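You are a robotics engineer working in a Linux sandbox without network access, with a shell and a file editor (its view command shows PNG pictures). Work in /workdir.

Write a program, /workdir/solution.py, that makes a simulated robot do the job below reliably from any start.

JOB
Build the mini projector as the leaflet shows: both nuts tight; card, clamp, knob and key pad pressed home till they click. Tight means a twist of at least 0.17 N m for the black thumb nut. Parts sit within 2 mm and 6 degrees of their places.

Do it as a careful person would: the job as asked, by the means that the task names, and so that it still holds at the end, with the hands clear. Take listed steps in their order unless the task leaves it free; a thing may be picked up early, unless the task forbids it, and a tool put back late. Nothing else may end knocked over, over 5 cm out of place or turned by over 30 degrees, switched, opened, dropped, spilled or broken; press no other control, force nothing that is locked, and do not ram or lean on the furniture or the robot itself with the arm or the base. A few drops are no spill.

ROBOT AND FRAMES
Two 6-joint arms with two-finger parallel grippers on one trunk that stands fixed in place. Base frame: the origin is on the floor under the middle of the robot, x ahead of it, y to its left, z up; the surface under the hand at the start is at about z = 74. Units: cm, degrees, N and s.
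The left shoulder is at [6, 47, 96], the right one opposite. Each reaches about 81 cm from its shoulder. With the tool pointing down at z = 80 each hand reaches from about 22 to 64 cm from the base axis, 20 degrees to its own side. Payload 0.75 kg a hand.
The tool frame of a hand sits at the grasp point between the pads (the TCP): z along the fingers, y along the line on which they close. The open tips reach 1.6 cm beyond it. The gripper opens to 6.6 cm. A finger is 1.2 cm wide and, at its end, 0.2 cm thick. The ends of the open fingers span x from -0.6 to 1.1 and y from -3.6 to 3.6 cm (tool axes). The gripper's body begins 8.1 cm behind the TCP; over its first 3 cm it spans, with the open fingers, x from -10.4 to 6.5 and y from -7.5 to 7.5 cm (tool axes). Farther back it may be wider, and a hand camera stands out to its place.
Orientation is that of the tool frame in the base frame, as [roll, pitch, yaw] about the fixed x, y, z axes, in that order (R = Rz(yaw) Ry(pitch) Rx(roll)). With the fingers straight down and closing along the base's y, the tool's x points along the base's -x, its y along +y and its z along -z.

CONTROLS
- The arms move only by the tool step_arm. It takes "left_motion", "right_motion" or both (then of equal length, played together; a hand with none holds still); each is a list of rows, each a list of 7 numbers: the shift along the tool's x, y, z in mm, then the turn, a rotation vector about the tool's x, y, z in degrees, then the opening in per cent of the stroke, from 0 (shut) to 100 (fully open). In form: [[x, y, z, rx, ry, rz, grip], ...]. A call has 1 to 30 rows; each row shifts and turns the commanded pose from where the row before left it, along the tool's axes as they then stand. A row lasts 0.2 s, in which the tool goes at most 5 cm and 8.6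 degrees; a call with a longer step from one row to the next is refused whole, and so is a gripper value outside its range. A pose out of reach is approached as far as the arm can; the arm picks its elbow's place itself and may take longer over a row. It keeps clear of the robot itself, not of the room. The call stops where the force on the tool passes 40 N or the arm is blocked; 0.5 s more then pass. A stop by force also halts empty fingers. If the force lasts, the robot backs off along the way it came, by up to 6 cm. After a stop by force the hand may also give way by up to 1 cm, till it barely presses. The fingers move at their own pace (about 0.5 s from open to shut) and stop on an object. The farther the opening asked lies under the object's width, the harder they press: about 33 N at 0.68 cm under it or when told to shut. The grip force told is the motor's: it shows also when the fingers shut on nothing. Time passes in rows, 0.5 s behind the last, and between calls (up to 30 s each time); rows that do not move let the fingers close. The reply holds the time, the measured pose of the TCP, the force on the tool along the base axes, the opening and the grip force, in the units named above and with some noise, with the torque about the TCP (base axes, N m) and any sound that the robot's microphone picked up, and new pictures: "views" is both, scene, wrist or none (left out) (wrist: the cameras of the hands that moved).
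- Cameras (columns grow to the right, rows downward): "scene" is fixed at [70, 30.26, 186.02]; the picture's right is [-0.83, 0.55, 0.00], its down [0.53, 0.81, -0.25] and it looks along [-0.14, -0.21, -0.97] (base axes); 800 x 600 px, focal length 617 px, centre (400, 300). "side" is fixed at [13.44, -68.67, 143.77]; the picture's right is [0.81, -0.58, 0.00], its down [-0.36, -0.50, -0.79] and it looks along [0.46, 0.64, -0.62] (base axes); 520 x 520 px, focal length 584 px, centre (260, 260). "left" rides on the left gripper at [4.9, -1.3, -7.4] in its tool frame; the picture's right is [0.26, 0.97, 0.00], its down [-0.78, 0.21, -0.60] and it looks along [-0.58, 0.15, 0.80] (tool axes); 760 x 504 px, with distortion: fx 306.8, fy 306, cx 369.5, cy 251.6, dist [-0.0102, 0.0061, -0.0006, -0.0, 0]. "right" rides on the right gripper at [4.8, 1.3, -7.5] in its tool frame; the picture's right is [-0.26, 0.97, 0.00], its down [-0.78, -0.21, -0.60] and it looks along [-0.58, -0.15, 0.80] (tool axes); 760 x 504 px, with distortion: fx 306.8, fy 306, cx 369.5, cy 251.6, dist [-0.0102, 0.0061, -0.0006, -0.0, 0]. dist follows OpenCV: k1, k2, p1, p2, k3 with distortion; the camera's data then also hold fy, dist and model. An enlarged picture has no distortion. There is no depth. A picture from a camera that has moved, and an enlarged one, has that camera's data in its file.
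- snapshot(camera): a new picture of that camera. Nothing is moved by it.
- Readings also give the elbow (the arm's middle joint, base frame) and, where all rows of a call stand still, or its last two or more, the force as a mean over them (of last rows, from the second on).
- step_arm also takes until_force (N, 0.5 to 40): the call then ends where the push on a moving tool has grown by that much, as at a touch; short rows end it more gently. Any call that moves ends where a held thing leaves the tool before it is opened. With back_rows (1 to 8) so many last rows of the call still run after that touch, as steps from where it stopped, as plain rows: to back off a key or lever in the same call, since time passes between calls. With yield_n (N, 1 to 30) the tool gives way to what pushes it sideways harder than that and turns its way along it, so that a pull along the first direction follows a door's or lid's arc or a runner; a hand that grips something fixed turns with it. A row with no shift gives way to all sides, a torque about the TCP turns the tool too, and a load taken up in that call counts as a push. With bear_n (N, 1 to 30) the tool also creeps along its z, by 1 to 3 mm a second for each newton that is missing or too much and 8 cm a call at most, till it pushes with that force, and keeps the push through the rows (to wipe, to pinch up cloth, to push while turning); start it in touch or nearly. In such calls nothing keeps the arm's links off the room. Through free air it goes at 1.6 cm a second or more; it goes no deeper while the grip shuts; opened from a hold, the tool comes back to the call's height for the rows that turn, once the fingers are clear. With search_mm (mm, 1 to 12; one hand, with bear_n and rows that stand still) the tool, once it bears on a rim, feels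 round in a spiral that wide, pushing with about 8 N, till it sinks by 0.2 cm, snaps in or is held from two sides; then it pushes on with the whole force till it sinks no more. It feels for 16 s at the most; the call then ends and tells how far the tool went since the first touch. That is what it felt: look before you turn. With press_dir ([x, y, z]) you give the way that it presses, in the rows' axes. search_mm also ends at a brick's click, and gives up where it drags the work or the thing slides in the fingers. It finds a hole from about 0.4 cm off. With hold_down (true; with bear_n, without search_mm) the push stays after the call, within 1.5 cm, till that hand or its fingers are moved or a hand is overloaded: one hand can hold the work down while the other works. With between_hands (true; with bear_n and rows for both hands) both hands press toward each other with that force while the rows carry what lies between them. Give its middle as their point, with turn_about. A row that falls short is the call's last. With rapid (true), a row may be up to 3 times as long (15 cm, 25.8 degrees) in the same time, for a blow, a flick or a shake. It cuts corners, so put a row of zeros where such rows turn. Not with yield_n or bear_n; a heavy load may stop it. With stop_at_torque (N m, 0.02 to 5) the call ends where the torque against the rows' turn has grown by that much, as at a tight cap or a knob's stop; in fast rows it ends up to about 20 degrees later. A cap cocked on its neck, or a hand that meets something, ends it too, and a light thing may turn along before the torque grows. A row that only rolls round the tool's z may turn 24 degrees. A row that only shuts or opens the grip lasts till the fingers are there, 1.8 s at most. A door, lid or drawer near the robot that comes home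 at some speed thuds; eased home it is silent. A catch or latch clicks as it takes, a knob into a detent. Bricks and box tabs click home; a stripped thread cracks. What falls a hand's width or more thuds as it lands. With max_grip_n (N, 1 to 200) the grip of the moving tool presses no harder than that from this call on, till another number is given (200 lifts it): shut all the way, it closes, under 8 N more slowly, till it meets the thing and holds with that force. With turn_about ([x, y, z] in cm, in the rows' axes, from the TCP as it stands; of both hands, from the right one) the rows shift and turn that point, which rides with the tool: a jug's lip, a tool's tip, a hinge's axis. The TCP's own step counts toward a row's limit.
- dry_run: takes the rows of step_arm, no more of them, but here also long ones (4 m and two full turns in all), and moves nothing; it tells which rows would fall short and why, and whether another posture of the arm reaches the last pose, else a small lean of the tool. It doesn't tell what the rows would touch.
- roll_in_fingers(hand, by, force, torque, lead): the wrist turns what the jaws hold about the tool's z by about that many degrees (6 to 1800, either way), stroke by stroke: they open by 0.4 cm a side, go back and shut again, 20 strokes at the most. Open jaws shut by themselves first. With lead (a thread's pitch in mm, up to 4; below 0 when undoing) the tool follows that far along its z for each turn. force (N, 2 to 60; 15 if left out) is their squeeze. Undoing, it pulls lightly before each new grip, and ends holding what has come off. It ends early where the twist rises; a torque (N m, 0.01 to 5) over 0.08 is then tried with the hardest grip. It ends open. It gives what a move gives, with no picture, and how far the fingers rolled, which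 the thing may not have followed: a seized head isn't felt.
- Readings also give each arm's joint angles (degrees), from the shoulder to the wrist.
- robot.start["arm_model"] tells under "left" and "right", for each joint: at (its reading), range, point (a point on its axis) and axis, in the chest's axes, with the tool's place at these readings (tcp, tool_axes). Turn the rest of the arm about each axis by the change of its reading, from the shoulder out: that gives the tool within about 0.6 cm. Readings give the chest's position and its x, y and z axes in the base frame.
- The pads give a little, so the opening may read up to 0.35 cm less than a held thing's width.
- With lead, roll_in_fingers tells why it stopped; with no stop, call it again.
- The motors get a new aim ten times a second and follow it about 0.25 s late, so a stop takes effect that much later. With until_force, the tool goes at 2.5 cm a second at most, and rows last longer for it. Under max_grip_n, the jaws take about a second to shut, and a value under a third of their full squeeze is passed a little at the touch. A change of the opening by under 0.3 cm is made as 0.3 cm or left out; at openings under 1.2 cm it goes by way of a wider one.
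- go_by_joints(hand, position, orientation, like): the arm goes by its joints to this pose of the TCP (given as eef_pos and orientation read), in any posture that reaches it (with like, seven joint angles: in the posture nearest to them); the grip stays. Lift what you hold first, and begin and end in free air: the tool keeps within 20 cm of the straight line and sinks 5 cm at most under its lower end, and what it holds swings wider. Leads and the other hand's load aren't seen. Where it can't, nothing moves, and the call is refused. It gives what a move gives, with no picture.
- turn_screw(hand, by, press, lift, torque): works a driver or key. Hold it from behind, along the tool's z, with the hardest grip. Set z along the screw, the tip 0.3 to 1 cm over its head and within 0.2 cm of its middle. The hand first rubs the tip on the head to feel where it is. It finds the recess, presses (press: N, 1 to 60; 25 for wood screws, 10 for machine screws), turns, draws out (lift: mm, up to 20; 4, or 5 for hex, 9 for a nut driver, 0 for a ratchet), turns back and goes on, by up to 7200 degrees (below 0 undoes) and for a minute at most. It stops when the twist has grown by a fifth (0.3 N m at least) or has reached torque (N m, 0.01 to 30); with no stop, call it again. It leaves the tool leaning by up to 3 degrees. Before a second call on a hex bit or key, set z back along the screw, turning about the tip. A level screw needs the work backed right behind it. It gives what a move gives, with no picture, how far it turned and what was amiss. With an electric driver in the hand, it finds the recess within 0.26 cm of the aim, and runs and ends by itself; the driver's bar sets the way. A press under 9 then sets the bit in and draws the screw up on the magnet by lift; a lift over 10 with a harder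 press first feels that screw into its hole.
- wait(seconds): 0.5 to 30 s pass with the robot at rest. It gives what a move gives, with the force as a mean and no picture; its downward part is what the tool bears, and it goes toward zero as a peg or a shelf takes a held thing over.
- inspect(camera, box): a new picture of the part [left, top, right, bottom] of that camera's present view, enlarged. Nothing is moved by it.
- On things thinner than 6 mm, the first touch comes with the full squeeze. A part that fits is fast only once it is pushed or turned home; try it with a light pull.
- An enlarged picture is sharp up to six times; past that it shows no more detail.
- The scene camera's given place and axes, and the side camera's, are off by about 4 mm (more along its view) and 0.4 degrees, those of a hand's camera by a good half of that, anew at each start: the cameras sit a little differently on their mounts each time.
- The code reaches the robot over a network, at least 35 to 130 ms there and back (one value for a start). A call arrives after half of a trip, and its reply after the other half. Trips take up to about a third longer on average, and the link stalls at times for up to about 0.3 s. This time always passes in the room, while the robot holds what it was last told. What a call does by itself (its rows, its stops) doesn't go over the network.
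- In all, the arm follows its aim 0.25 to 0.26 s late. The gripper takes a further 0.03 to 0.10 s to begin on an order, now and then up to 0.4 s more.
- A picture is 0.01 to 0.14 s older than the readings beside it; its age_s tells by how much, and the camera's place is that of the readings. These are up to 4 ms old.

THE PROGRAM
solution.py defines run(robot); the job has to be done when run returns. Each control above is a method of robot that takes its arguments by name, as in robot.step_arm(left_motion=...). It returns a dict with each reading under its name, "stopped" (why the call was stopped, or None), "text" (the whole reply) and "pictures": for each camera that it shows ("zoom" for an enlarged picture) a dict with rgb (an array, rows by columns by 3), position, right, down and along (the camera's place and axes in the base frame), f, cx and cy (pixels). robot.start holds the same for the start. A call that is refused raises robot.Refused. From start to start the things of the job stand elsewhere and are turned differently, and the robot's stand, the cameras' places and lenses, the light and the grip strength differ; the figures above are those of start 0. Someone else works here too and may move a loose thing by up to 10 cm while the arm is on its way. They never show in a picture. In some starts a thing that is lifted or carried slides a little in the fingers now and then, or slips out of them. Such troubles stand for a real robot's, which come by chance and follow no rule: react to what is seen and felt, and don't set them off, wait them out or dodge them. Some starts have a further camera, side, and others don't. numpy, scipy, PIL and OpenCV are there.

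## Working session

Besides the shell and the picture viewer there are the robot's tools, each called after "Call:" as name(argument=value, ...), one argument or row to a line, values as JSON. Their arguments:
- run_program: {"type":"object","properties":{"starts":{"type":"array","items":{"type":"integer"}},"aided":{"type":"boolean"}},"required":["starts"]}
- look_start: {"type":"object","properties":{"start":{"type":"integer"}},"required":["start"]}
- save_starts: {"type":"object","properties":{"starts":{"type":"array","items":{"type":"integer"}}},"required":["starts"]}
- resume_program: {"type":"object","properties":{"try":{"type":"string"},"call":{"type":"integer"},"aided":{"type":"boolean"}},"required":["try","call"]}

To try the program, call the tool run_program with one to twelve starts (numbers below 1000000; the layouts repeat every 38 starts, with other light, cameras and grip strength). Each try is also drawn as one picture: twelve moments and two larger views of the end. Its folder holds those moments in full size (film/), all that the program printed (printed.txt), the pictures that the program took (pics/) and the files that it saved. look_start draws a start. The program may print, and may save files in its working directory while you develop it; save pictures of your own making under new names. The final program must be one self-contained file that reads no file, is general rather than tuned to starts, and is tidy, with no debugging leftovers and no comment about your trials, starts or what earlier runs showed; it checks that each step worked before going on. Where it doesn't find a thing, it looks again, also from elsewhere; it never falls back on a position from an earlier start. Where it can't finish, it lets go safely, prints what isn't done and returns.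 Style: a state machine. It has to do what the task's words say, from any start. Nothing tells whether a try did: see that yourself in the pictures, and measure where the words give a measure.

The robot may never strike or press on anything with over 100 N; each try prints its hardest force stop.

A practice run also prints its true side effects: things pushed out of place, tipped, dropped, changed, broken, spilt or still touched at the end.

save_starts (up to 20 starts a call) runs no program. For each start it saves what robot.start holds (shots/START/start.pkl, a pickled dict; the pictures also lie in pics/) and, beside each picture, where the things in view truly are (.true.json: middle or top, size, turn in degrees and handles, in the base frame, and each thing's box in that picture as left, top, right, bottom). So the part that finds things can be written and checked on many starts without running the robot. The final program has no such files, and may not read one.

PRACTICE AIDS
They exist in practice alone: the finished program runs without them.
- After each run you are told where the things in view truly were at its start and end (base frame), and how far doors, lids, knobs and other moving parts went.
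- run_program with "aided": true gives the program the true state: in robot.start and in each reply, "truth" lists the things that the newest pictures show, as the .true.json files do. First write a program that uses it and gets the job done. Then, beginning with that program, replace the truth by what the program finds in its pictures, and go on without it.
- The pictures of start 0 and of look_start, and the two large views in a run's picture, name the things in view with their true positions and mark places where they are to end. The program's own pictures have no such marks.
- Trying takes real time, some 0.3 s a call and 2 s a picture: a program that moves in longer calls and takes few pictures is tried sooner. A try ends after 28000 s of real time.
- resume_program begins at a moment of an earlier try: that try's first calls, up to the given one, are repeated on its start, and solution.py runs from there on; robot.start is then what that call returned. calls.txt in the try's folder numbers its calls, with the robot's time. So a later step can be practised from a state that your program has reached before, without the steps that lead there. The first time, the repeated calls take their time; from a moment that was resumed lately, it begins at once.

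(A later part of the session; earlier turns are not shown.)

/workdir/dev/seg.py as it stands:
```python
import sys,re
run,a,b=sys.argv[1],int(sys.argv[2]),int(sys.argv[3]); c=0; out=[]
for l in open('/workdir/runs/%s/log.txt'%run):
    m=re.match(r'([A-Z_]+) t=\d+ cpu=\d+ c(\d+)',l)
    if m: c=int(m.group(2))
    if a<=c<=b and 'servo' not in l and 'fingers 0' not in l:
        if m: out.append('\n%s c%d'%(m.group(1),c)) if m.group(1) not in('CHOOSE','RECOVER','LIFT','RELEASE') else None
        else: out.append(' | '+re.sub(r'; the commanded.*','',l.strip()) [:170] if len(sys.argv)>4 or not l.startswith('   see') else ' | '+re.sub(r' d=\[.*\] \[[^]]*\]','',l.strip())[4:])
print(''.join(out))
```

```bash
cd /workdir/dev; export OMP_NUM_THREADS=1 OPENBLAS_NUM_THREADS=1; python seg.py 038_start31 559 640 v 2>&1 | cut -c1-900 | head -40; ls ../runs/038_start31 | tr '\n' ' ' | cut -c1-600
```

```text
CARRY c559 | DROPPED nut row 8 at [40 13 84] | carry: the held thing left the tool (test)
SURVEY c562 | see #195 projector 0.58 d=[-0.0 0.3 -2.0] [-0.2 -0.2 0.1] | RIVALS #196 nut r0:0.39 r1:0.39 r0:0.35 r2:0.34 [36.6 4.8 80.6] | tilt 8 true 0 [26.3, -0.6, 80.6]
EXAMINE c570 | see #197 projector 0.55 d=[0.6 -0.4 -0.5] [0.4 -0.1 0.4] | RIVALS #198 nut r0:0.51 r2:0.36 r1:0.35 [36.6 4.7 80.7] | tilt 16 true 0 [26.3, -0.6, 80.6] | see #199 projector 0.59 d=[0.1 0.2 -0.4] [-0.0 0.0 -0.0] | RIVALS #200 nut r0:0.46 r0:0.32 r1:0.30 [36.6 4.8 80.6] | tilt 12 true 0 [26.3, -0.6, 80.6] | plan nut left w2.2 lean13->(36,36)25 + left w2.2 lean12->(40,13)0
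APPROACH c575 | see #201 projector 0.57 d=[2.1 -1.6 0.3] [-0.2 0.2 -0.2] | see #202 nut 0.51 d=[-0.2 0.2 2.5] [4.2 -3.2 -1.7] err [105 52 3]
GRASP c578 | see #203 projector 0.55 d=[-1.7 1.2 -0.5] [-0.2 0.2 0.1] | see #204 nut 0.46 d=[-0.1 0.3 -0.1] [3.5 0.4 -0.8] err [104 54 1] | grasp: the fingers do not get down to the nut | plan nut left w2.2 lean5->(36,24)12 + left w2.2 lean8->(40,13)0
APPROACH c588 | see #205 projector 0.50 d=[0.0 -0.6 -0.5] [0.1 0.2 0.2] | see #206 nut 0.43 d=[0.0 -0.4 0.3] [-2.7 -0.2 -0.5] err [104 54 1]
GRASP c592 | see #207 projector 0.58 d=[-0.1 0.1 -0.3] [0.1 0.1 0.1] | see #208 nut 0.52 d=[0.0 -0.1 0.8] [0.2 -0.7 -0.2] err [104 54 1] | grip 2.02 of 2.20 f=32.2
CARRY c598 | TRUTH c600 projector chassis [32.9 6.4 77.5] -> [34.1 27.3 79.1] tilt 10 yaw 135.0 | TRUTH c600 finned lamp block [41.0 6.2 77.0] -> [37.9 20.2 79.6] tilt 10 yaw 135.0 | TRUTH c600 reflector funnel [38.2 5.5 77.0] -> [35.8 22.2 79.3] tilt 10 yaw 135.0 | TRUTH c600 grooved lens plate [35.9 4.8 77.0] -> [34.1 23.9 79.1] tilt 11 yaw 135.0 | TRUTH c600 orange heat filter [34.5 4.4 77.0] -> [33.1 24.9 79.0] tilt 11 yaw 135.0 | TRUTH c600 blue picture panel [33.2 4.0 77.0] -> [32.1 25.9 78.9] tilt 11 yaw 135.0 | TRUTH c600 grooved lens plate [35.9 4.8 77.0] -> [31.1 26.8 78.8] tilt 11 yaw 135.0 | TRUTH c600 green framed mirror [28.0 2.5 77.0] -> [28.3 29.6 78.4] tilt 10 yaw 180.0 | TRUTH c600 cooling fan [38.4 11.4 76.8] -> [41.1 24.8 78.4] tilt 10 yaw 135.0 | TRUTH c600 green main board [34.8 10.6 76.3] -> [38.6 27.5 77.5] tilt 10 yaw 135.0 | TRUTH c600 speaker [30.7 9.5 75.9] ->
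SURVEY c604 | TRUTH c607 projector chassis [34.2 27.3 79.1] -> [11.1 73.0 98.8] tilt 28 yaw 174.0 | TRUTH c607 finned lamp block [37.9 20.2 79.6] -> [18.0 69.8 101.4] tilt 28 yaw 174.0 | TRUTH c607 reflector funnel [35.8 22.2 79.3] -> [15.3 70.1 100.5] tilt 28 yaw 174.0 | TRUTH c607 grooved lens plate [31.1 26.8 78.8] -> [13.0 70.4 99.8] tilt 29 yaw 175.0 | TRUTH c607 orange heat filter [33.1 24.9 79.0] -> [11.7 70.5 99.4] tilt 29 yaw 175.0 | TRUTH c607 blue picture panel [32.1 25.9 78.9] -> [10.3 70.6 99.0] tilt 29 yaw 175.0 | TRUTH c607 grooved lens plate [31.1 26.8 78.8] -> [9.0 70.8 98.6] tilt 29 yaw 175.0 | TRUTH c607 green framed mirror [28.3 29.6 78.4] -> [5.3 71.2 97.4] tilt 28 yaw -146.0 | TRUTH c607 cooling fan [41.1 24.8 78.4] -> [18.3 75.0 98.8] tilt 28 yaw 174.0 | TRUTH c607 green main board [38.6 27.5 77.5] -> [14.9 75.4 97.2] tilt 28 yaw 174.0 | TRUTH c607 speaker [35.6 30
SWEEP c607 | TEXT c608 heard: thud, thud | stopped in row 10 (left hand): the held thing left the tool | sweep: the left arm stopped in row 10 (left hand): the held thing left the tool | TEXT c609 heard: thud, thud
SURVEY c610 | TRUTH c613 projector chassis [11.1 73.0 98.8] -> [27.1 65.4 77.5] tilt 0 yaw 160.0 | TRUTH c613 finned lamp block [18.0 69.8 101.4] -> [33.5 60.4 77.0] tilt 0 yaw 160.0 | TRUTH c613 reflector funnel [15.3 70.1 100.5] -> [30.4 61.6 77.3] tilt 17 yaw 160.0 | TRUTH c613 grooved lens plate [13.0 70.4 99.8] -> [28.5 62.3 77.0] tilt 3 yaw 160.0 | TRUTH c613 orange heat filter [11.7 70.5 99.4] -> [27.2 62.7 77.0] tilt 0 yaw 160.0 | TRUTH c613 blue picture panel [10.3 70.6 99.0] -> [25.9 63.2 77.0] tilt 0 yaw 160.0 | TRUTH c613 grooved lens plate [13.0 70.4 99.8] -> [24.6 63.7 77.0] tilt 0 yaw 160.0 | TRUTH c613 green framed mirror [5.3 71.2 97.4] -> [20.9 65.1 77.0] tilt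 0 yaw -155.0 | TRUTH c613 cooling fan [18.3 75.0 98.8] -> [34.4 66.1 76.8] tilt 0 yaw 160.0 | TRUTH c613 green main board [14.9 75.4 97.2] -> [31.0 67.6 76.3] tilt 0 yaw 160.0 | TRUTH c613 speaker [11.0 75.6 95.6]
EXAMINE c618 | see #213 projector 0.61 d=[-0.3 1.6 -0.6] [-0.4 0.2 0.1] | RIVALS #214 nut   | tilt -1 true 0 [17.6, 63.6, 80.6] | see #215 projector 0.50 d=[0.2 -0.4 -0.9] [-0.2 0.0 0.0] | RIVALS #216 nut r2:0.16 [26.3 65.0 82.4] | tilt 109 true 0 [17.6, 63.6, 80.6] | plan nut left w2.2 lean7->(39,12)12 + left w2.2 lean57->(32,12)40
APPROACH c622 | see #217 projector 0.46 d=[0.0 -0.1 -0.5] [0.0 -0.1 -0.0] | see #218 nut 0.16 d=[1.7 4.6 0.2] [-7.2 3.4 -2.5] err [88 18 18] | see #219 nut 0.18 d=[0.1 5.0 3.0] [4.3 -1.4 -0.4] err [87 19 21] | approach: the nut is not where it was
SURVEY c631 | see #220 projector 0.51 d=[0.4 2.0 -3.6] [0.3 -0.3 -0.1] | RIVALS #221 nut r2:0.32 r2:0.31 r0:0.22 r2:0.21 [30.8 63.4 82.3] | tilt 60 true 0 [17.6, 63.6, 80.6]
EXAMINE c637 | see #222 projector 0.54 d=[-0.1 0.6 0.0] [0.0 0.0 0.0] | RIVALS #223 nut r2:0.19 [29.4 62.1 81.2] | tilt 99 true 0 [17.6, 63.6, 80.6] | see #224 projector 0.54 d=[-0.0 0.1 -0.6] [0.0 -0.1 -0.0] | RIVALS #225 nut r2:0.16 [30.5 62.8 83.7] | tilt 112 true 0 [17.6, 63.6, 80.6]
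calls.txt film film.png log.pkl log.txt o001.jpg o002.jpg o003.jpg o004.jpg o005.jpg o006.jpg o007.jpg o008.jpg o009.jpg o010.jpg o011.jpg o012.jpg o013.jpg o014.jpg o015.jpg o016.jpg o017.jpg o018.jpg o019.jpg o020.jpg o021.jpg o022.jpg o023.jpg o024.jpg o025.jpg o026.jpg o027.jpg o028.jpg o029.jpg o030.jpg o031.jpg o032.jpg o033.jpg o034.jpg o035.jpg o036.jpg o037.jpg o038.jpg o039.jpg o040.jpg o041.jpg o042.jpg o043.jpg o044.jpg o045.jpg o046.jpg o047.jpg o048.jpg o049.jpg o050.jpg o051.jpg o052.jpg o053.jpg o054.jpg o055.jpg o056.jpg o057.jpg o058.jpg o059.jpg o060.jpg o061.jpg o062.jpg o0
```

```bash
cd /workdir/dev; export OMP_NUM_THREADS=1 OPENBLAS_NUM_THREADS=1; cat sheet.py; python sheet.py 038_start31:196,198,202,208
```

```text
import sys,cv2,numpy as np
ims=[cv2.resize(cv2.imread('/workdir/runs/%s/o%03d.jpg'%(a.split(':')[0],int(n))),(456,302)) for a in sys.argv[1:] for n in a.split(':')[1].split(',')]
while len(ims)%3: ims.append(ims[0]*0)
cv2.imwrite('/tmp/s.png',np.vstack([np.hstack(ims[i:i+3]) for i in range(0,len(ims),3)]))
```

View /tmp/s.png

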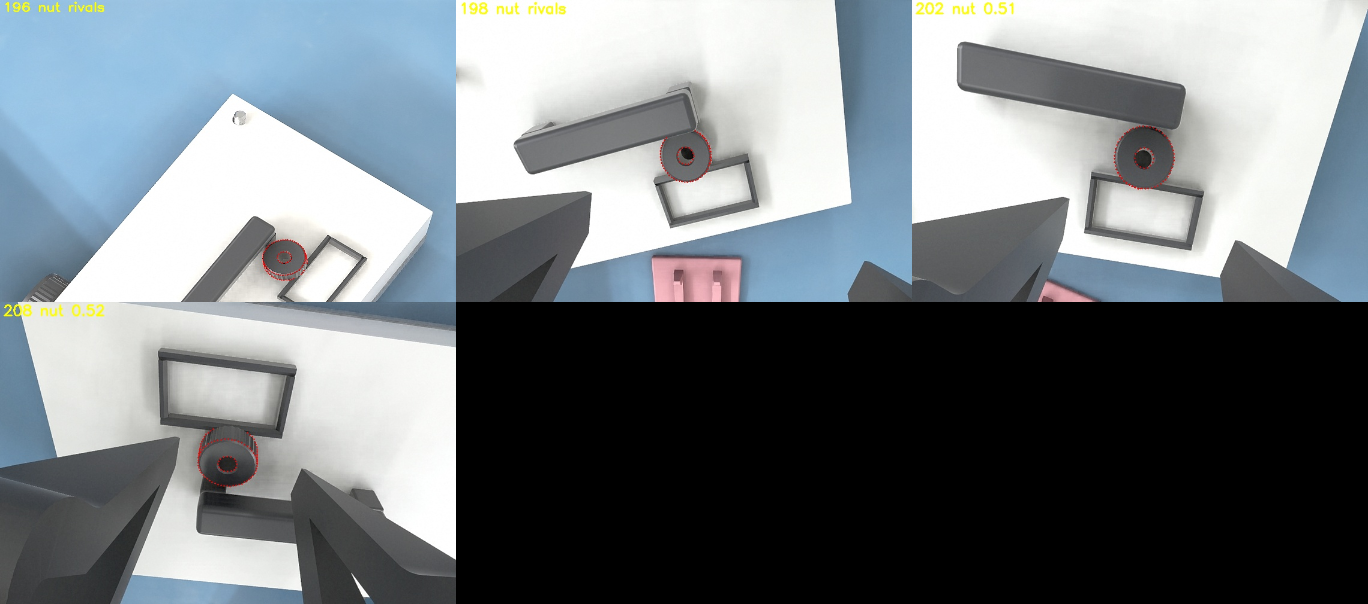

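```bash
cd /workdir/dev; export OMP_NUM_THREADS=1 OPENBLAS_NUM_THREADS=1; python drops.py 038 2>&1 | cut -c1-200 | grep -v " ok | [^|]* | $" | head -70
```

```text
== 0
  c187-228 card OFF SEATED card [0.1 -0.8 3.1] OFF | [30.9 25.7 75.3] tilt 0 | 
  c457-582 fan ok | [47.3 11.8 76.0] tilt 90 | insert: # does not enter its seat
  c1106-1250 nut OFF SEATED nut [165.7 100.2 -1.0] OFF |  | 
  c1261-1342 keypad end |  | 
== 2
  c869-1046 knob GAVEUP |  | examine: # is not where it was*6
== 4
== 7
  c84-348 board GAVEUP | [52.8 41.7 74.9] tilt 145 | grasp: left arm force on tool changed by as much; approach: # is not where it was; grasp: fingers do not get down to #*2; approach: # is not where 
   1080 GAVE UP cover
== 8
  c194-272 card OFF SEATED card [0.3 -0.3 3.1] OFF | [27.8 12.4 74.3] tilt 90 | 
  c714-815 nut OFF SEATED nut [166.7 99.0 -1.0] OFF |  | 
  c829-883 keypad next |  | 
  c883-938 knob end |  | 
== 11
  c655-745 nut OFF SEATED nut [14.4 197.6 -61.0] OFF |  | 
== 14
  c748-845 nut OFF SEATED nut [82.1 20.7 -56.0] OFF | [46.8 -16.9 75.1] tilt 90 | 
== 18
  c125-234 card GAVEUP | [41.0 7.6 76.1] tilt 127 | choose: no way to take #*6
  c398-496 white plate ok | [42.9 2.8 76.7] tilt 90 | grasp: fingers did not close on #
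  c551-602 mirror GAVEUP | [49.3 20.8 76.8] tilt 90 | choose: no way to take #*6
  c718-921 cover ok | [68.1 -34.1 77.4] tilt 0 | carry: a pose is out of reach*2
== 23
  c582-717 cover ok | [32.2 -15.8 78.0] tilt 5 | choose: no way to take #*2
== 25
  c127-229 card OFF SEATED card [-2.3 4.7 19.1] OFF | [35.7 25.3 74.9] tilt 90 | choose: no way to take #*4
  c444-491 lens ok | [57.4 22.4 75.8] tilt 5 | insert: # has turned in fingers
== 31
  c559-665 nut GAVEUP | [17.6 63.6 80.6] tilt 0 | grasp: fingers do not get down to #; carry: projector has been moved; sweep: left arm held thing left tool; approach: # is not where it was; grasp: fi
  c719-768 knob end |  | 
== 37
  c145-182 card OFF SEATED card [0.1 -0.2 3.1] OFF | [28.0 20.1 75.3] tilt 0 | 
  c269-317 white plate ok | [39.2 17.8 76.2] tilt 20 | examine: # is not where it was
   334 GAVE UP white plate
Counter({'ok': 42, 'OFF': 8, 'GAVEUP': 5, 'end': 3, 'next': 1})
```

```bash
cd /workdir/dev; export OMP_NUM_THREADS=1 OPENBLAS_NUM_THREADS=1; python seg.py 038_start2 865 960 2>&1 | cut -c1-330 | head -24
```

```text
CARRY c869 | DROPPED knob row 15 at [31 3 86] | carry: the held thing left the tool (test)
SURVEY c872 | enter knob 0.51 [34.5 -0.6] -3
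EXAMINE c877 | #278 projector 0.58 | RIVALS #279 knob r0:0.35 r1:0.33 r1:0.31 r0:0.28 [34.6 -0.7 74.6] | tilt 3 true None None | #280 projector 0.61 | RIVALS #281 knob r1:0.33 r0:0.32 r0:0.14 [34.5 -0.7 74.6] | tilt 179 true None None | #282 projector 0.66 | RIVALS #283 knob r1:0.33 r0:0.33 r0:0.17 r2:0.15 [34.6 -0.6 74.5] | til
SURVEY c892 | #288 projector 0.68 | RIVALS #289 knob r2:0.14 r2:0.10 [33.4 0.6 81.0] | tilt 128 true None None | #290 projector 0.67 | RIVALS #291 knob r2:0.17 r2:0.14 [33.4 0.6 81.2] | tilt 128 true None None | #292 projector 0.53 | #293 stand 0.57 | RIVALS #294 knob r2:0.14 r0:0.12 r0:0.12 r1:0.11 [33.5 0.6 81.4] | tilt 121 tr
EXAMINE c904 | #302 projector 0.59 | RIVALS #303 knob r2:0.43 r1:0.24 [34.5 -0.5 75.2] | tilt 128 true None None | #304 projector 0.55 | RIVALS #305 knob r1:0.45 r0:0.44 r1:0.39 r2:0.28 [34.5 -0.5 74.8] | tilt 168 true None None | #306 projector 0.55 | RIVALS #307 knob r0:0.41 r1:0.41 r1:0.21 r2:0.17 [34.5 -0.6 74.6] | tilt 1 tr
SURVEY c921 | #312 projector 0.68 | RIVALS #313 knob r2:0.15 [33.4 0.7 81.3] | tilt 128 true None None | #314 projector 0.67 | RIVALS #315 knob r2:0.12 [33.6 0.7 81.1] | tilt 118 true None None | #316 projector 0.53 | #317 stand 0.57 | RIVALS #318 knob r0:0.13 [33.5 0.7 81.6] | tilt 38 true None None | #319 cradle 0.60 | RIVALS 
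EXAMINE c933 | #326 projector 0.59 | RIVALS #327 knob r2:0.42 [34.5 -0.4 75.4] | tilt 132 true None None | #328 projector 0.54 | RIVALS #329 knob r1:0.44 r0:0.41 r1:0.38 r0:0.36 [34.4 -0.6 74.8] | tilt 177 true None None | #330 projector 0.54 | RIVALS #331 knob r0:0.42 r1:0.41 r1:0.25 r0:0.22 [34.5 -0.6 74.7] | tilt 1 true None 
SURVEY c950 | #336 projector 0.67 | RIVALS #337 knob   | tilt -1 true None None | #338 projector 0.67 | RIVALS #339 knob   | tilt -1 true None None | #340 projector 0.53 | #341 stand 0.57 | RIVALS #342 knob r0:0.13 [33.5 0.7 81.6] | tilt 41 true None None | #343 cradle 0.60 | RIVALS #344 knob r2:0.06 [43.6 -15.8 75.5] | tilt 77 
```

```bash
cd /workdir/dev; export OMP_NUM_THREADS=1 OPENBLAS_NUM_THREADS=1; python sheet.py 038_start2:279,281,283,285,287,303; grep -n "RIVALS #28[3-7]" -A1 ../runs/038_start2/log.txt | cut -c1-200; cat ../src/46_hunt.py
```

```text
884:   RIVALS #283 knob r1:0.33 r0:0.33 r0:0.17 r2:0.15 [34.6 -0.6 74.5] | tilt 179 true None None
885-   see #284 projector 0.56 d=[-0.8 -1.0 -0.7] [0.5 0.5 0.2] 
886:   RIVALS #285 knob r1:0.35 r0:0.35 r2:0.14 r0:0.14 [34.5 -0.7 74.5] | tilt 178 true None None
887-   see #286 projector 0.51 d=[-0.4 0.2 -0.0] [-0.2 0.2 -0.1] 
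888:   RIVALS #287 knob   | tilt -1 true None None
889-examine: the knob is not where it was


# ---------------------------------------------------------------- finding a part that may lie anyhow and on anything

HEADINGS = 16
TABLE_TOP = (Shape([box(150, 150, (-5, 0), CLOTH, True)], 100), shift(z=TABLE))


def edge_levels(tones):
    """How clearly each pixel shows an edge across each heading."""
    du, dv = (cv2.Sobel(tones, cv2.CV_32F, 1 - k, k, scale=1 / 8) for k in (0, 1))
    energy = (du ** 2 + dv ** 2).sum(2) + 1e-9
    angles = np.arange(HEADINGS) * 2 * math.pi / HEADINGS
    return np.array([energy / (energy + 0.05 ** 2) * (((math.cos(a) * du + math.sin(a) * dv) ** 2).sum(2) / energy) ** 4 for a in angles])


def novel_edges(view, others, paints):
    """For each paint and heading, where a patch of that paint ends in an edge that the known things do not account for."""
    grid, block = pixel_grid((0, 0), view.size), np.ones((3, 3), np.uint8)
    drawing = tone(cast(view, others, grid.reshape(-1, 2))[3]).reshape(grid.shape[:2] + (3,))
    tones, maps = view.departure + tone(CLOTH), []
    for k, (seen, known) in enumerate(zip(edge_levels(tones), edge_levels(cv2.GaussianBlur(drawing, (0, 0), 0.6)))):
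        inward = -1.3 * np.array([math.cos(2 * math.pi * k / HEADINGS), math.sin(2 * math.pi * k / HEADINGS)])
        inside = cv2.remap(tones, (grid + inward).astype(np.float32), None, cv2.INTER_LINEAR, borderMode=cv2.BORDER_REPLICATE)
        novel = seen * (1 - 0.75 * cv2.dilate(known, block))
        for paint in paints:
            alike = np.exp(-(((inside - tone(0.8 * paint)) / (1.2, 0.35, 0.35)) ** 2).sum(2))
            maps.append(cv2.GaussianBlur(cv2.dilate((novel * (0.3 + 0.7 * alike)).astype(np.float32), block), (0, 0), 0.7))
    return np.array(maps).reshape(HEADINGS, len(paints), *grid.shape[:2])


def aspects(kind, count=110):
    """Turns that show a kind from all sides along +z, leaving out those that look like another."""
    k, found = np.arange(count) + 0.5, []
    for tilt, spin in zip(np.arccos(1 - 2 * k / count) / DEG, 137.508 * k):
        side = turn(1, tilt) @ turn(2, spin)
        if not any((side @ twin)[2, :3] @ other[2, :3] > 0.975 for twin in [*kind.twins, *kind.guises] for other in found):
            found.append(side)
    return found


def sightings(view, kind, others, centre, reach, count):
    """The poses, within reach (cm) of a place, whose outlines best match the view's unexplained edges."""
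    shape, eye = kind.shape, view.pose[:3, 3]
    view = view.shrunk(min(1.0, np.clip(20 / shape.radius, 5.5, 12) / view.scale_at(centre)))
    paints, paint_of = np.unique(shape.colours, axis=0, return_inverse=True)
    pad, middle = int(1.6 * shape.radius * view.scale_at(centre)), view.project(centre)
    maps = np.pad(novel_edges(view, others, paints), ((0, 0), (0, 0), (pad, pad), (pad, pad)), constant_values=0.15)
    places = pixel_grid((0, 0), view.size)[::2, ::2].reshape(-1, 2).astype(int)
    places = places[np.linalg.norm(places - middle, axis=1) < reach * view.scale_at(centre)]
    cells, found = (places[:, 1] + pad) * maps.shape[3] + places[:, 0] + pad, []

    def facing(point):
        return shift(*point) @ tipping(UP, unit(point - eye))

    ahead = facing(centre)
    for side in aspects(kind) if len(places) else ():
        side = side @ shift(*-shape.centre)
        edges = Outline(view, shape, ahead @ side, [], 2000)
        pick = thin(len(edges.uv), 70)
        flip = np.where(cast(view, [(shape, ahead @ side)], edges.uv[pick] - 1.3 * edges.normal[pick])[0] == 0, 1, -1)[:, None]
        normal = edges.normal[pick] * flip
        paint = paint_of.ravel()[cast(view, [(shape, ahead @ side)], edges.uv[pick] - 1.3 * normal)[1]]
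        for angle in range(0, 360, 15) if len(pick) > 10 else ():
            u, v = np.clip(view.project(apply(ahead @ turn(2, angle) @ side, shape.samples[edges.index[pick]])) - middle, -pad, pad - 1).round().astype(int).T
            way = np.round((np.arctan2(normal[:, 1], normal[:, 0]) / DEG + angle) / 360 * HEADINGS).astype(int) % HEADINGS
            offsets = ((way * len(paints) + paint) * maps.shape[2] + v) * maps.shape[3] + u
            scores = edges.weight[pick] @ maps.ravel().take(offsets[:, None] + cells) / edges.weight[pick].sum()
            found.append(((scores.max() - 0.15) * len(edges.uv) ** 0.4, places[scores.argmax()], turn(2, angle) @ side))
    poses = []
    for score, uv, side in sorted(found, key=lambda entry: -entry[0])[:8 * count]:
        pose = facing(view.on_plane(uv, centre[2])) @ side
        if len(poses) < count and not any(kind.alike(pose @ guise, other, 0.25 * shape.radius) for other in poses for guise in kind.guises):
            poses.append(pose)
    return poses


def landed(shape, pose, eye, others):
    """The pose moved along the eye's ray to where the shape first is clear of the table and of the other things."""
    ray = unit(eye - apply(pose, shape.centre))
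    pose = raised(pose, (TABLE - apply(pose, shape.vertices)[:, 2].min()) / ray[2], ray)
    for _ in range(25):
        if clearance(shape, pose, others, 0) > -0.2:
            break
        pose = raised(pose, 0.35, ray)
    return pose


def novelty(view, shape, pose, others):
    """The share of a shape's edges in the picture that the other things would not show without it."""
    edges = Outline(view, shape, pose, others, 300)
    if len(edges.uv) < 8:
        return 0.0
    shown = edges.weight * edge_matches(edges, 2.0)[1].max(1)
    across = (1.0 + 0.07 * edges.scale[:, None]) * edges.normal
    owner, face, _, _ = cast(view, others, np.vstack([edges.uv - across, edges.uv + across]))
    return shown @ np.equal(*(10000 * owner + face).reshape(2, -1)) / (shown.sum() + 1e-6)


def rating(view, shape, found, others):
    """How far a fit can be believed: by its own edges and colours, by nothing odd showing just round it,
    and by its neither floating nor sinking into anything."""
    room = clearance(shape, found.pose, others + [TABLE_TOP], 2.0)
    width = int(0.12 * view.scale_at(apply(found.pose, shape.centre))) + 1
    rows, columns = np.nonzero(silhouette(view, [(shape, found.pose)], 4 * width) & ~silhouette(view, [(shape, found.pose)], width))
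    rows, columns = np.array([rows, columns])[:, thin(len(rows), 500)]
    bare = cast(view, others, np.c_[columns, rows].astype(float))[0] < 0
    spill = (bare & (np.linalg.norm(view.departure[rows, columns, 1:], axis=1) > 0.19)).sum() / max(1, bare.sum(), 0.4 * len(bare))
    colours, own = likeness(view, shape, found.pose, others), min(1.0, 0.15 + 2 * novelty(view, shape, found.pose, others))
    apart = np.interp(spill, (0, 0.15, 0.3, 0.6), (1, 0.7, 0.7, 0.2))
    return found.merit * own * apart * (0.6 + 0.4 * colours) / math.hypot(1, max(0.0, abs(room) - 0.25) / 0.5)


def suspects(view, kind, others, centre, reach, count=20):
    """The ways in which a part may lie within reach (cm) of a place, as (rating, fit), the best first.
    With nothing near enough to prop it up, it lies flat on the table."""
    shape, eye, found = kind.shape, view.pose[:3, 3], []
    for pose in sightings(view, kind, others, centre, reach, count):
        pose = landed(shape, pose, eye, others)
        propped = clearance(shape, pose, others, 0.5) < 0.5
        if not propped:
            pose = landed(shape, kind.levelled(pose), eye, [])
        ray = np.r_[unit(apply(pose, shape.centre) - eye), 0, 0, 0]
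        depth = (0.3 if propped else 0.03) * np.outer(ray, ray)
        tried = fit(view, shape, pose, spread(0.2, 0.2, 8 if propped else 1, 8) + depth, others, count=1)
        if tried.merit > 0.1:
            tried.cov = tried.cov + depth
            found.append((rating(view, shape, tried, others), tried))
    return distinct(kind, found)


def distinct(kind, rated):
    """The (rating, fit) pairs that do not look like a better one, the best first."""
    kept = []
    for value, found in sorted(rated, key=lambda pair: -pair[0]):
        if value > 0 and not any(kind.alike(found.pose @ guise, other.pose, 0.4) for _, other in kept for guise in kind.guises):
            kept.append((value, found))
    return kept


def cross_check(looks, shape, found):
    """A fit improved in each of several looks (view, other things) in turn, and its rating in them all."""
    ratings = []
    for view, others in looks * 2:
        found = fit(view, shape, found.pose, 1.5 * found.cov + spread(0.1, 0.1, 1, 2), others, count=2)
        if found.cov is None:
            return 0.0, found
        ratings.append(rating(view, shape, found, others))
    return np.mean(ratings[len(looks):]), found
```

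View /tmp/s.png

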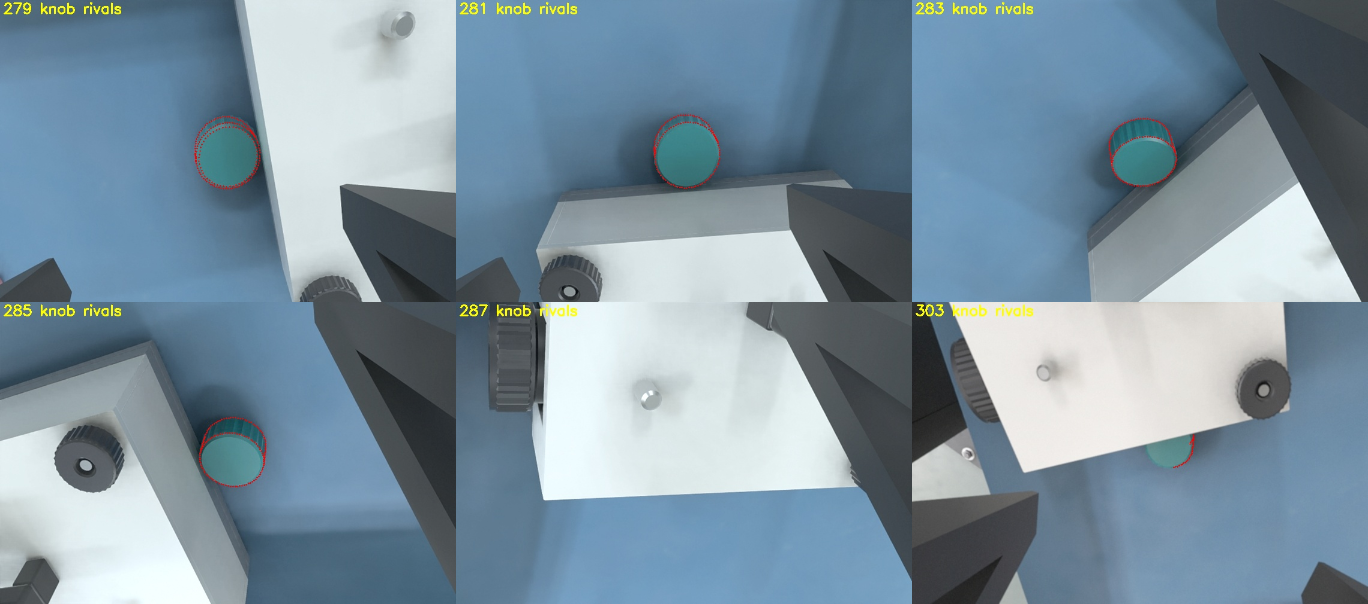

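```bash
cd /workdir; cat src/30_parts.py
```

```text
# ---------------------------------------------------------------- the kit, measured in cm

CLOTH = (70, 105, 135)
GREY, DARK, STEEL, WHITE = (105, 105, 108), (42, 42, 44), (165, 165, 165), (210, 210, 205)
PINK, YELLOW = (190, 115, 125), (220, 185, 48)
FLOOR, RIM, LEAD = 0.8, 1.6, (0.12, 0.12)
POSTS = ((8.3, 5.0), (-8.3, -5.0))
LID, LENS_SEAT = 4.5, (5.8, -4.69, 1.63)
LEDGE_FRONT, LEDGE_UNDERSIDE, LEDGE_TOP = 18.2, 78.3, 84.3
TIP, TIP_MIDDLE, FULL_OPENING = 1.6, 0.36, 6.6
PINCH = np.array([TIP_MIDDLE, 0.0, TIP - 0.15])


def plate_guides(T, slots, half):
    """Two grooved uprights that take plates at these places along x."""
    solids = []
    for side in (T, T @ turn(2, 180)):
        solids.append(wall(half, 0.315, (slots[0] - 0.7, slots[-1] + 0.7), (FLOOR, 2.4), LEAD, GREY).moved(side @ turn(2, 90)))
        for x, s in itertools.product(slots, (1, -1)):
            rib = wall(0.385, 0.315, sorted((s * (half - 0.5), s * half)), (FLOOR, 2.4), LEAD, GREY)
            solids.append(rib.moved(side @ shift(x) @ turn(2, 90 - 90 * s)))
    return solids


def saddle(T, z, colour):
    """A bar with two horns that holds the lens barrel; z gives its foot, its top and the horns' top."""
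    horn = Solid([(x, s * y, h) for x, y, h in ((1.535, 0.3, z[0]), (1.93, 0.3, z[0]), (1.93, 0.3, z[2]),
                                                (1.535, 0.3, z[2] - 0.2), (1.7, 0.3, z[2])) for s in (1, -1)], colour)
    return [box(1.535, 0.3, z[:2], colour).moved(T), horn.moved(T), horn.moved(T @ turn(2, 180))]


def posts():
    solids = []
    for x, y in POSTS:
        solids += [disc(0.43, (FLOOR, 5.9), GREY, x, y, 16), lathe([(0.3, 5.9), (0.3, 6.98), (0.2, 7.1)], STEEL, x, y, 14)]
    return solids


def chassis():
    solids = [box(9.1, 5.8, (0, FLOOR), (71, 71, 73))]
    for T in (np.eye(4), turn(2, 180)):
        solids += [box(9.5, (5.82, 6.2), (0, RIM), GREY).moved(T), box((9.12, 9.5), 5.82, (0, RIM), GREY).moved(T)]
    for x, y, half_x, half_y, top in ((-7.7, 2.4, 1.035, 2.535, 1.8), (-4.74, 2.4, 1.335, 2.535, 1.5),
                                      (3.7, -2.1, 0.335, 0.635, 1.7), (7.9, -2.1, 0.335, 0.635, 1.7),
                                      (1.3, -3.5, 1.135, 1.535, 1.5), (-6.6, -3.3, 0.635, 2.035, 2.0)):
        solids += pocket(shift(x, y), half_x, half_y, 0.275, (FLOOR, top), LEAD, GREY)
    solids += plate_guides(shift(-0.3, 2.4), (-2.1, -0.7, 0.7, 2.1), 2.535)
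    solids += plate_guides(shift(5.8, 2.4) @ turn(2, 45), (0,), 2.835)
    for y in (-3.475, -4.715):
        solids += saddle(shift(5.8, y), (FLOOR, 1.9, 3.4), GREY)
    for x, y in ((-4.8, -4.9), (-1.0, -2.6)):
        solids += [disc(0.45, (FLOOR, 1.3), GREY, x, y, 16), lathe([(0.2, 1.3), (0.2, 1.95), (0.11, 2.1)], GREY, x, y, 10)]
    solids += [disc(0.3, (FLOOR, 1.3), GREY, x, y, 14) for x, y in ((-4.8, -2.1), (-1.0, -4.9))]
    return solids + posts()


def lamp():
    metal = (165, 168, 175)
    solids = [box(1, 2.5, (0, 0.35), metal), box((0.52, 0.9), 2.49, (0.35, 4.4), metal),
              box((0.52, 0.9), 1.19, (4.4, 4.41), YELLOW), box((0.9, 0.95), 1.0, (1.33, 3.33), WHITE),
              box((0.9, 0.98), 0.6, (1.73, 2.93), YELLOW), box((-0.85, 0.52), 2.38, (0.35, 3.6), (55, 57, 62), True)]
    return solids + [box((-1, 0.52), 0.1, (0.35, 4.4), metal).moved(shift(0, 0.597 * i)) for i in range(-4, 5)]


def funnel():
    horn = [(x, s * y, 2.35 + t * z) for x, y, z in ((0.81, 2.22, 1.79), (-1.3, 0.91, 0.92)) for s in (1, -1) for t in (1, -1)]
    return [box(1.3, 2.5, (0, 0.27), DARK), box((0.81, 1.28), 2.48, (0.27, 4.4), DARK), Solid(horn, (190, 195, 200)),
            box((1.28, 1.29), 2.02, (0.63, 4.07), WHITE)]


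def board():
    solids = [box(2.4, 1.9, (0, 0.19), (40, 105, 55)), box(1.0, (-1.5, 0.1), (0.19, 1.97), (190, 190, 192))]
    solids += pocket(shift(-0.4, 1.1), 1.125, 0.325, 0.26, (0.19, 0.905), LEAD, (200, 195, 175))
    chips = (((-2.05, -1.35), (-0.7, 0.1)), ((1.3, 2.1), (-1.3, -0.5)), ((1.4, 2.0), (-0.16, 0.08)))
    return solids + [box(x, y, (0.19, 0.27), DARK) for x, y in chips]


def speaker():
    return [box(1.1, 1.5, (0, 2.11), DARK), disc(0.965, (2.11, 2.2), (195, 195, 190), sides=24)]


def tile(half_x, half_y, height, radius, colour):
    """An upright slab with rounded corners."""
    arc = [(half_y - radius + radius * math.cos(a), height / 2 - radius + radius * math.sin(a)) for a in np.radians((0, 45, 90))]
    return Solid([(s * half_x, t * y, height / 2 + u * z) for y, z in arc
                  for s, t, u in itertools.product((1, -1), repeat=3)], colour)


def card():
    return [box(1.1, 0.3, (0, 2.6), (175, 42, 42)), box(0.73, 0.33, (1.05, 2.15), (140, 135, 140)), box(0.93, 0.305, (0.02, 0.5), (140, 105, 40))]


def plate(rim, pane, half=2.5):
    return [tile(0.35, half, 4.4, 0.2, rim), box(0.355, half - 0.5, (0.55, 3.85), pane, True)]


def fan():
    return [tile(0.6, 2.0, 4.0, 0.3, (52, 52, 52))]


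def lens():
    black, glass = (62, 62, 64), (85, 80, 150)
    rings = ((1.465, (-1.81, 3.1), black, False), (1.79, (0.37, 0.81), (175, 140, 50), False), (1.775, (0.36, 0.82), black, False),
             (1.76, (-3.1, -1.81), black, False), (1.2, (3.1, 3.11), glass, True), (1.25, (-3.11, -3.1), glass, True))
    return [disc(r, span, colour, sides=36, ghost=ghost).moved(shift(z=1.75) @ turn(0, -90)) for r, span, colour, ghost in rings]


def clamp():
    return [box(2.4, 0.6, (4.2, 4.8), YELLOW)] + [box(x, 0.6, (0, 4.2), YELLOW) for x in ((1.8, 2.4), (-2.4, -1.8))]


def cover():
    black = (50, 50, 52)
    solids = [box(9.5, 6.2, (0, LID), WHITE), box(3.52, 0.64, (6.1, 6.9), black)]
    solids += [box(x, 0.64, (LID, 6.1), black) for x in ((2.64, 3.52), (-3.52, -2.64))]
    solids += pocket(shift(-3.0, 3.9), 1.94, 0.945, 0.245, (LID, LID + 0.5), LEAD, black)
    solids += [disc(0.33, (LID, LID + 0.005), DARK, x, y, 14) for x, y in POSTS]
    return solids + [lathe([(0.3, LID), (0.3, LID + 0.8), (0.2, LID + 0.9)], STEEL, 5.8, -3.4, 14)]


def projector():
    return [box(9.5, 6.2, (0, RIM), GREY)] + [solid.moved(shift(z=RIM)) for solid in cover()] + posts()[1::2] + [
        solid.moved(shift(*LENS_SEAT)) for solid in lens() if solid.points[:, 1].min() + LENS_SEAT[1] < -6.3]


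def nut():
    return [disc(1.06, (0.4, 1.2), (58, 58, 60), sides=28), disc(0.75, (0, 0.4), DARK, sides=20),
            disc(0.34, (1.2, 1.205), (25, 33, 42), sides=16)]


def keypad():
    return [box(1.9, 0.91, (0, 1.45), (120, 120, 122))] + [disc(0.415, (1.45, 1.57), DARK, x, 0, 16) for x in (-1.2, 0, 1.2)]


def knob():
    return [lathe([(1.36, 0), (1.36, 1.32), (1.23, 1.45)], (60, 135, 130), sides=28)]


def rack():
    solids = [box(12.2, 4.0, (0, 0.6), PINK)]
    for x, half_x, half_y in ((-10, 0.35, 2.5), (-6, 0.35, 2.5), (-2, 0.35, 2.8), (2, 0.35, 2.5), (6, 0.35, 2.5), (10, 0.6, 2)):
        solids += pocket(shift(x), half_x + 0.07, half_y + 0.07, 0.4, (0.6, 1.88), LEAD, PINK)
    return solids


def card_stand():
    return [box(2.4, 1.8, (0, 0.5), PINK)] + pocket(np.eye(4), 1.17, 0.38, 0.4, (0.5, 1.28), LEAD, PINK)


def cradle():
    return [box(2.8, 3.0, (0, 0.39), PINK)] + [s for y in (-1.41, 1.19) for s in saddle(shift(0, y), (0.39, 0.92, 1.94), PINK)]


def leaflet():
    return [box((0, 0.15), 21.6, (0, 28), (205, 200, 190)).moved(turn(1, 31))]


def platform():
    """The robot's ledge, which overhangs the table, and the shoulders on it."""
    return [box((-20, LEDGE_FRONT), 61.5, (LEDGE_UNDERSIDE, LEDGE_TOP), (60, 60, 62), True)] + [
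        disc(7.5, (LEDGE_TOP, 102), DARK, 6, y, 8, True) for y in (47, -47)]


def fingers(opening, sweep=0.0):
    """The two fingers in the tool frame, with the room they sweep while opening farther."""
    def section(side, z, x, outer):
        return [(a, side * (opening / 2 + b), z) for a in x for b in (0.09 * (TIP - z), outer + sweep / 2)]

    solids = []
    for side in (1, -1):
        waist = section(side, -2.0, (-1.373, 1.565), 1.737)
        root = section(side, -5.0, (-2.8, 2.3), 2.65) + section(side, -7.5, (-2.0, 2.05), 2.65)
        bulge = disc(1.0, sorted((side * (opening / 2 + 0.55), side * (opening / 2 + 2.65))), DARK, sides=12, ghost=True)
        solids += [Solid(section(side, TIP, (-0.143, 0.855), 0.109) + waist, DARK), Solid(waist + root, DARK, True),
                   bulge.moved(shift(1.93, 0, -4.85) @ turn(0, -90))]
    return solids


PALM = Shape([box(*spans, DARK, True) for spans in (((-2.2, 3.0), 7.6, (-10, -7.6)), ((3.0, 7.0), 3.5, (-10, -6.6)),
                                                    ((-10.4, -2), 4.0, (-13.5, -8.1)), (4, 4, (-23, -10)))], 0.25)
UPPER_LINK = Shape([box((-4, 9), 5, (-4, 34), DARK, True)], 0.5)
FORE_LINK = Shape([box((-3, 33), 4.5, 4, DARK, True)], 0.5)
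PLATFORM = Shape(platform(), 0.4)


@functools.lru_cache(maxsize=None)
def jaws(opening, sweep=0.0):
    return Shape(fingers(opening, sweep))


# ---------------------------------------------------------------- the catalogue

HALF_TURN = (np.eye(4), turn(2, 180))
ROUND = tuple(turn(2, angle) for angle in range(0, 360, 30))


class Kind:
    """A sort of thing. Twins are the turns that leave it the same, pinches are (closing axis, middle, width, cost),
    usual counts the sides it is met lying on, and sites are the (kind, pose) places of a holder."""

    def __init__(self, solids, twins=(np.eye(4),), pinches=(), usual=1, sites=(), spacing=0.12):
        self.shape, self.twins, self.pinches, self.usual, self.sites = Shape(solids, spacing), twins, pinches, usual, sites
        self.large, self.lopsided, self.rests = self.shape.radius > 8, twins is not HALF_TURN and twins is not ROUND, []
        self.marks = np.mean([apply(twin, self.shape.vertices) for twin in twins[:1 if len(twins) < 3 else None]], 0)
        self.guises = self.same_looks() if twins is HALF_TURN else [np.eye(4)]
        volumes = [ConvexHull(solid.points).volume for solid in solids]
        self.balanced = self.shape.vertices - np.average([solid.points.mean(0) for solid in solids], 0, volumes)
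        for side in [np.eye(4)] + (self.firm_sides(24) if pinches and not self.large else []):
            if not any((side @ twin)[2, :3] @ rest[2, :3] > 0.96 for twin in twins for rest in self.rests):
                self.rests.append(self.laid(side))

    def same_looks(self):
        """The quarter turns about its middle after which the thing looks as before."""
        shape = self.shape
        colours = np.repeat([solid.colour for solid in shape.solids], np.diff(shape.vertex_start), axis=0)
        tree = KDTree(np.c_[shape.vertices, colours])
        turns = [shift(*shape.centre) @ from_twist(np.r_[0, 0, 0, spin]) @ shift(*-shape.centre) for spin in Rotation.create_group("O").as_rotvec()]
        return [T for T in turns if tree.query(np.c_[apply(T, shape.vertices), colours])[0].max() < 0.05]

    def poise(self, side):
        """How high the thing's weight is over the table when it is turned so."""
        return -(self.balanced @ side[2, :3]).min()

    def laid(self, side):
        """The pose in which the thing, turned so, touches the table at the origin."""
        return shift(*-apply(side, self.shape.centre)[:2], TABLE - apply(side, self.shape.vertices)[:, 2].min()) @ side

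    @functools.lru_cache(maxsize=None)
    def firm_sides(self, tip):
        """The turns that lay the thing on a side from which it does not topple when tipped by so many degrees, the flattest first."""
        sides = [tipping(normal, -UP) for normal in hull_faces(self.balanced)[0][:, :3]]
        return sorted((side for side in sides if all(self.poise(turn(axis, angle) @ side) > (1 - tip / 2400) * self.poise(side)
                                                     for axis in (0, 1) for angle in (tip, -tip))), key=self.poise)

    def rest_near(self, pose):
        """The number of the rest that is nearest to a pose, and that rest with the thing turned as in the pose."""
        return min(((k, rest @ twin) for k, rest in enumerate(self.rests) for twin in self.twins),
                   key=lambda pair: np.linalg.norm(pair[1][2, :3] - pose[2, :3]).round(4))

    def levelled(self, pose):
        """A pose tipped about the thing's middle onto the nearest side on which it can stand, however precariously."""
        up, centre = self.rest_near(pose)[1][2, :3], apply(pose, self.shape.centre)
        if up @ pose[2, :3] < 0.92:
            up = max((side[2, :3] for side in self.firm_sides(2)), key=lambda up: up @ pose[2, :3])
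        return shift(*centre) @ tipping(pose[:3, :3] @ up, UP) @ shift(*-centre) @ pose

    def alike(self, A, B, within):
        """Whether the thing fills the same room at two poses, to within this much (cm)."""
        return any(np.linalg.norm(apply(A @ twin, self.marks) - apply(B, self.marks), axis=1).mean() < within for twin in self.twins)


def plate_kind(rim, pane, half=2.5):
    return Kind(plate(rim, pane, half), HALF_TURN, [(1, (0, 0, 3.4), 2 * half, 0), (0, (0, 0, 3.7), 0.7, 0.6),
                                                    (1, (0, 0, 2.2), 2 * half, 1.0), (2, (0, 0, 2.2), 4.4, 1.5)])


def block_pinches(x, y, z, height):
    return [(0, (0, 0, height), x, 0), (1, (0, 0, height), y, 0), (2, (0, 0, z / 2), z, 1.0)]


KINDS = {
    "leaflet": Kind(leaflet(), spacing=0.4),
    "cover": Kind(cover(), pinches=[(1, (0, 0, 6.2), 1.28, 0)]),
    "chassis": Kind(chassis(), pinches=[(1, (-0.3, -0.04, 1.55), 0.815, 0), (0, (-0.3, -0.25, 1.75), 5.6, 0.8)]),
    "projector": Kind(projector()),
    "rack": Kind(rack(), sites=[(name, shift(x, 0, 0.6)) for name, x in (
        ("blue plate", -10), ("white plate", -6), ("mirror", -2), ("orange plate", 2), ("white plate", 6))]),
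    "stand": Kind(card_stand(), HALF_TURN, sites=[("card", shift(z=0.5))]),
    "cradle": Kind(cradle(), sites=[("lens", shift(z=0.67))]),
    "board": Kind(board(), pinches=[(0, (0, -0.7, 1.0), 2.0, 0), (1, (0, -0.7, 1.3), 1.6, 0.3), (0, (0, -0.7, 0.2), 4.8, 1.5),
                                    (2, (0, -0.7, 1.0), 2.0, 1.5), (0, (-0.4, 1.2, 0.75), 2.77, 1.5)]),
    "speaker": Kind(speaker(), HALF_TURN, block_pinches(2.2, 3.0, 2.2, 1.3)),
    "card": Kind(card(), HALF_TURN, [(0, (0, 0, 1.8), 2.2, 0), (1, (0, 0, 1.8), 0.6, 0.3), (2, (0, 0, 1.3), 2.6, 1.0)]),
    "funnel": Kind(funnel(), pinches=[(1, (1.0, 0, 3.2), 4.96, 0), (0, (0, 0, 2.5), 2.59, 0.8), (2, (1.0, 0, 2.2), 4.4, 1.5)]),
    "lamp": Kind(lamp(), pinches=[(1, (0, 0, 3.3), 4.98, 0), (0, (-0.05, 0, 3.6), 1.9, 0.4), (2, (0, 0, 2.2), 4.4, 1.5)]),
    "orange plate": plate_kind((225, 130, 50), (115, 115, 105)),
    "white plate": plate_kind((215, 212, 205), (150, 140, 145)),
    "blue plate": plate_kind((55, 85, 175), (65, 45, 55)),
    "mirror": plate_kind((65, 150, 80), (160, 130, 135), 2.8),
    "fan": Kind(fan(), HALF_TURN, [(1, (0, 0, 3.0), 4.0, 0), (0, (0, 0, 3.3), 1.2, 0.5), (2, (0, 0, 2.0), 4.0, 1.0)]),
    "lens": Kind(lens(), [shift(z=1.75) @ turn(1, angle) @ shift(z=-1.75) for angle in range(0, 360, 20)],
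                 [(0, (0, 2.35, 1.45), 3.0, 0), (0, (0, -2.45, 1.45), 3.52, 0.2), (0, (0, -0.72, 1.45), 3.0, 0.3)]),
    "clamp": Kind(clamp(), HALF_TURN, [(0, (0, 0, 3.9), 4.8, 0), (1, (0, 0, 4.35), 1.2, 0.4), (2, (0, 0, 4.5), 0.6, 0.8),
                                       (0, (0, 0, 1.0), 4.8, 2.0)] + [
        (0, (x, 0, z), 0.6, 1.5) for x in (2.1, -2.1) for z in (0.8, 2.8)], usual=2),
    "nut": Kind(nut(), ROUND, [(0, (0, 0, 0.7), 2.2, 0), (0, (0, 0, 0.9), 2.2, 0.8), (2, (0.7, 0, 0.8), 0.8, 1.5)]),
    "keypad": Kind(keypad(), HALF_TURN, block_pinches(3.8, 1.82, 1.45, 0.9)),
    "knob": Kind(knob(), ROUND, [(0, (0, 0, 0.6), 2.72, 0), (2, (0, 0, 0.7), 1.4, 1.5)]),
}
PAIRS = ("white plate", "nut")


Step = collections.namedtuple("Step", "name host seat depth finish")


def step(name, x, y, z, depth, finish=None, yaw=0, host="chassis"):
    """A part's seat in its host's frame, and how far it slides down its guides."""
    return Step(name, host, shift(x, y, z) @ turn(2, yaw), depth, finish)


LEAFLET_STEPS = (
    step("board", -2.9, -3.5, 1.3, 0.8),
    step("speaker", 1.3, -3.5, FLOOR, 0.7),
    step("card", -0.4, 1.1, 0.19, 0.72, "click", host="board"),
    step("funnel", -4.74, 2.4, FLOOR, 0.7),
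    step("lamp", -7.7, 2.4, FLOOR, 1.0),
    step("orange plate", -1.0, 2.4, FLOOR, 1.6),
    step("white plate", -2.4, 2.4, FLOOR, 1.6),
    step("white plate", 1.8, 2.4, FLOOR, 1.6),
    step("blue plate", 0.4, 2.4, FLOOR, 1.6),
    step("fan", -6.6, -3.3, FLOOR, 1.2),
    step("mirror", 5.8, 2.4, FLOOR, 1.6, yaw=45),
    step("lens", *LENS_SEAT, 1.3),
    step("clamp", 5.8, -2.1, FLOOR, 0.9, "click"),
    step("cover", 0, 0, RIM, 1.2),
    step("nut", *POSTS[0], RIM + LID, 1.0, "screw", host="projector"),
    step("nut", *POSTS[1], RIM + LID, 1.0, "screw", host="projector"),
    step("keypad", -3.0, 3.9, RIM + LID, 0.5, "click", host="projector"),
    step("knob", 5.8, -3.4, RIM + LID, 0.9, "click", host="projector"),
)
```

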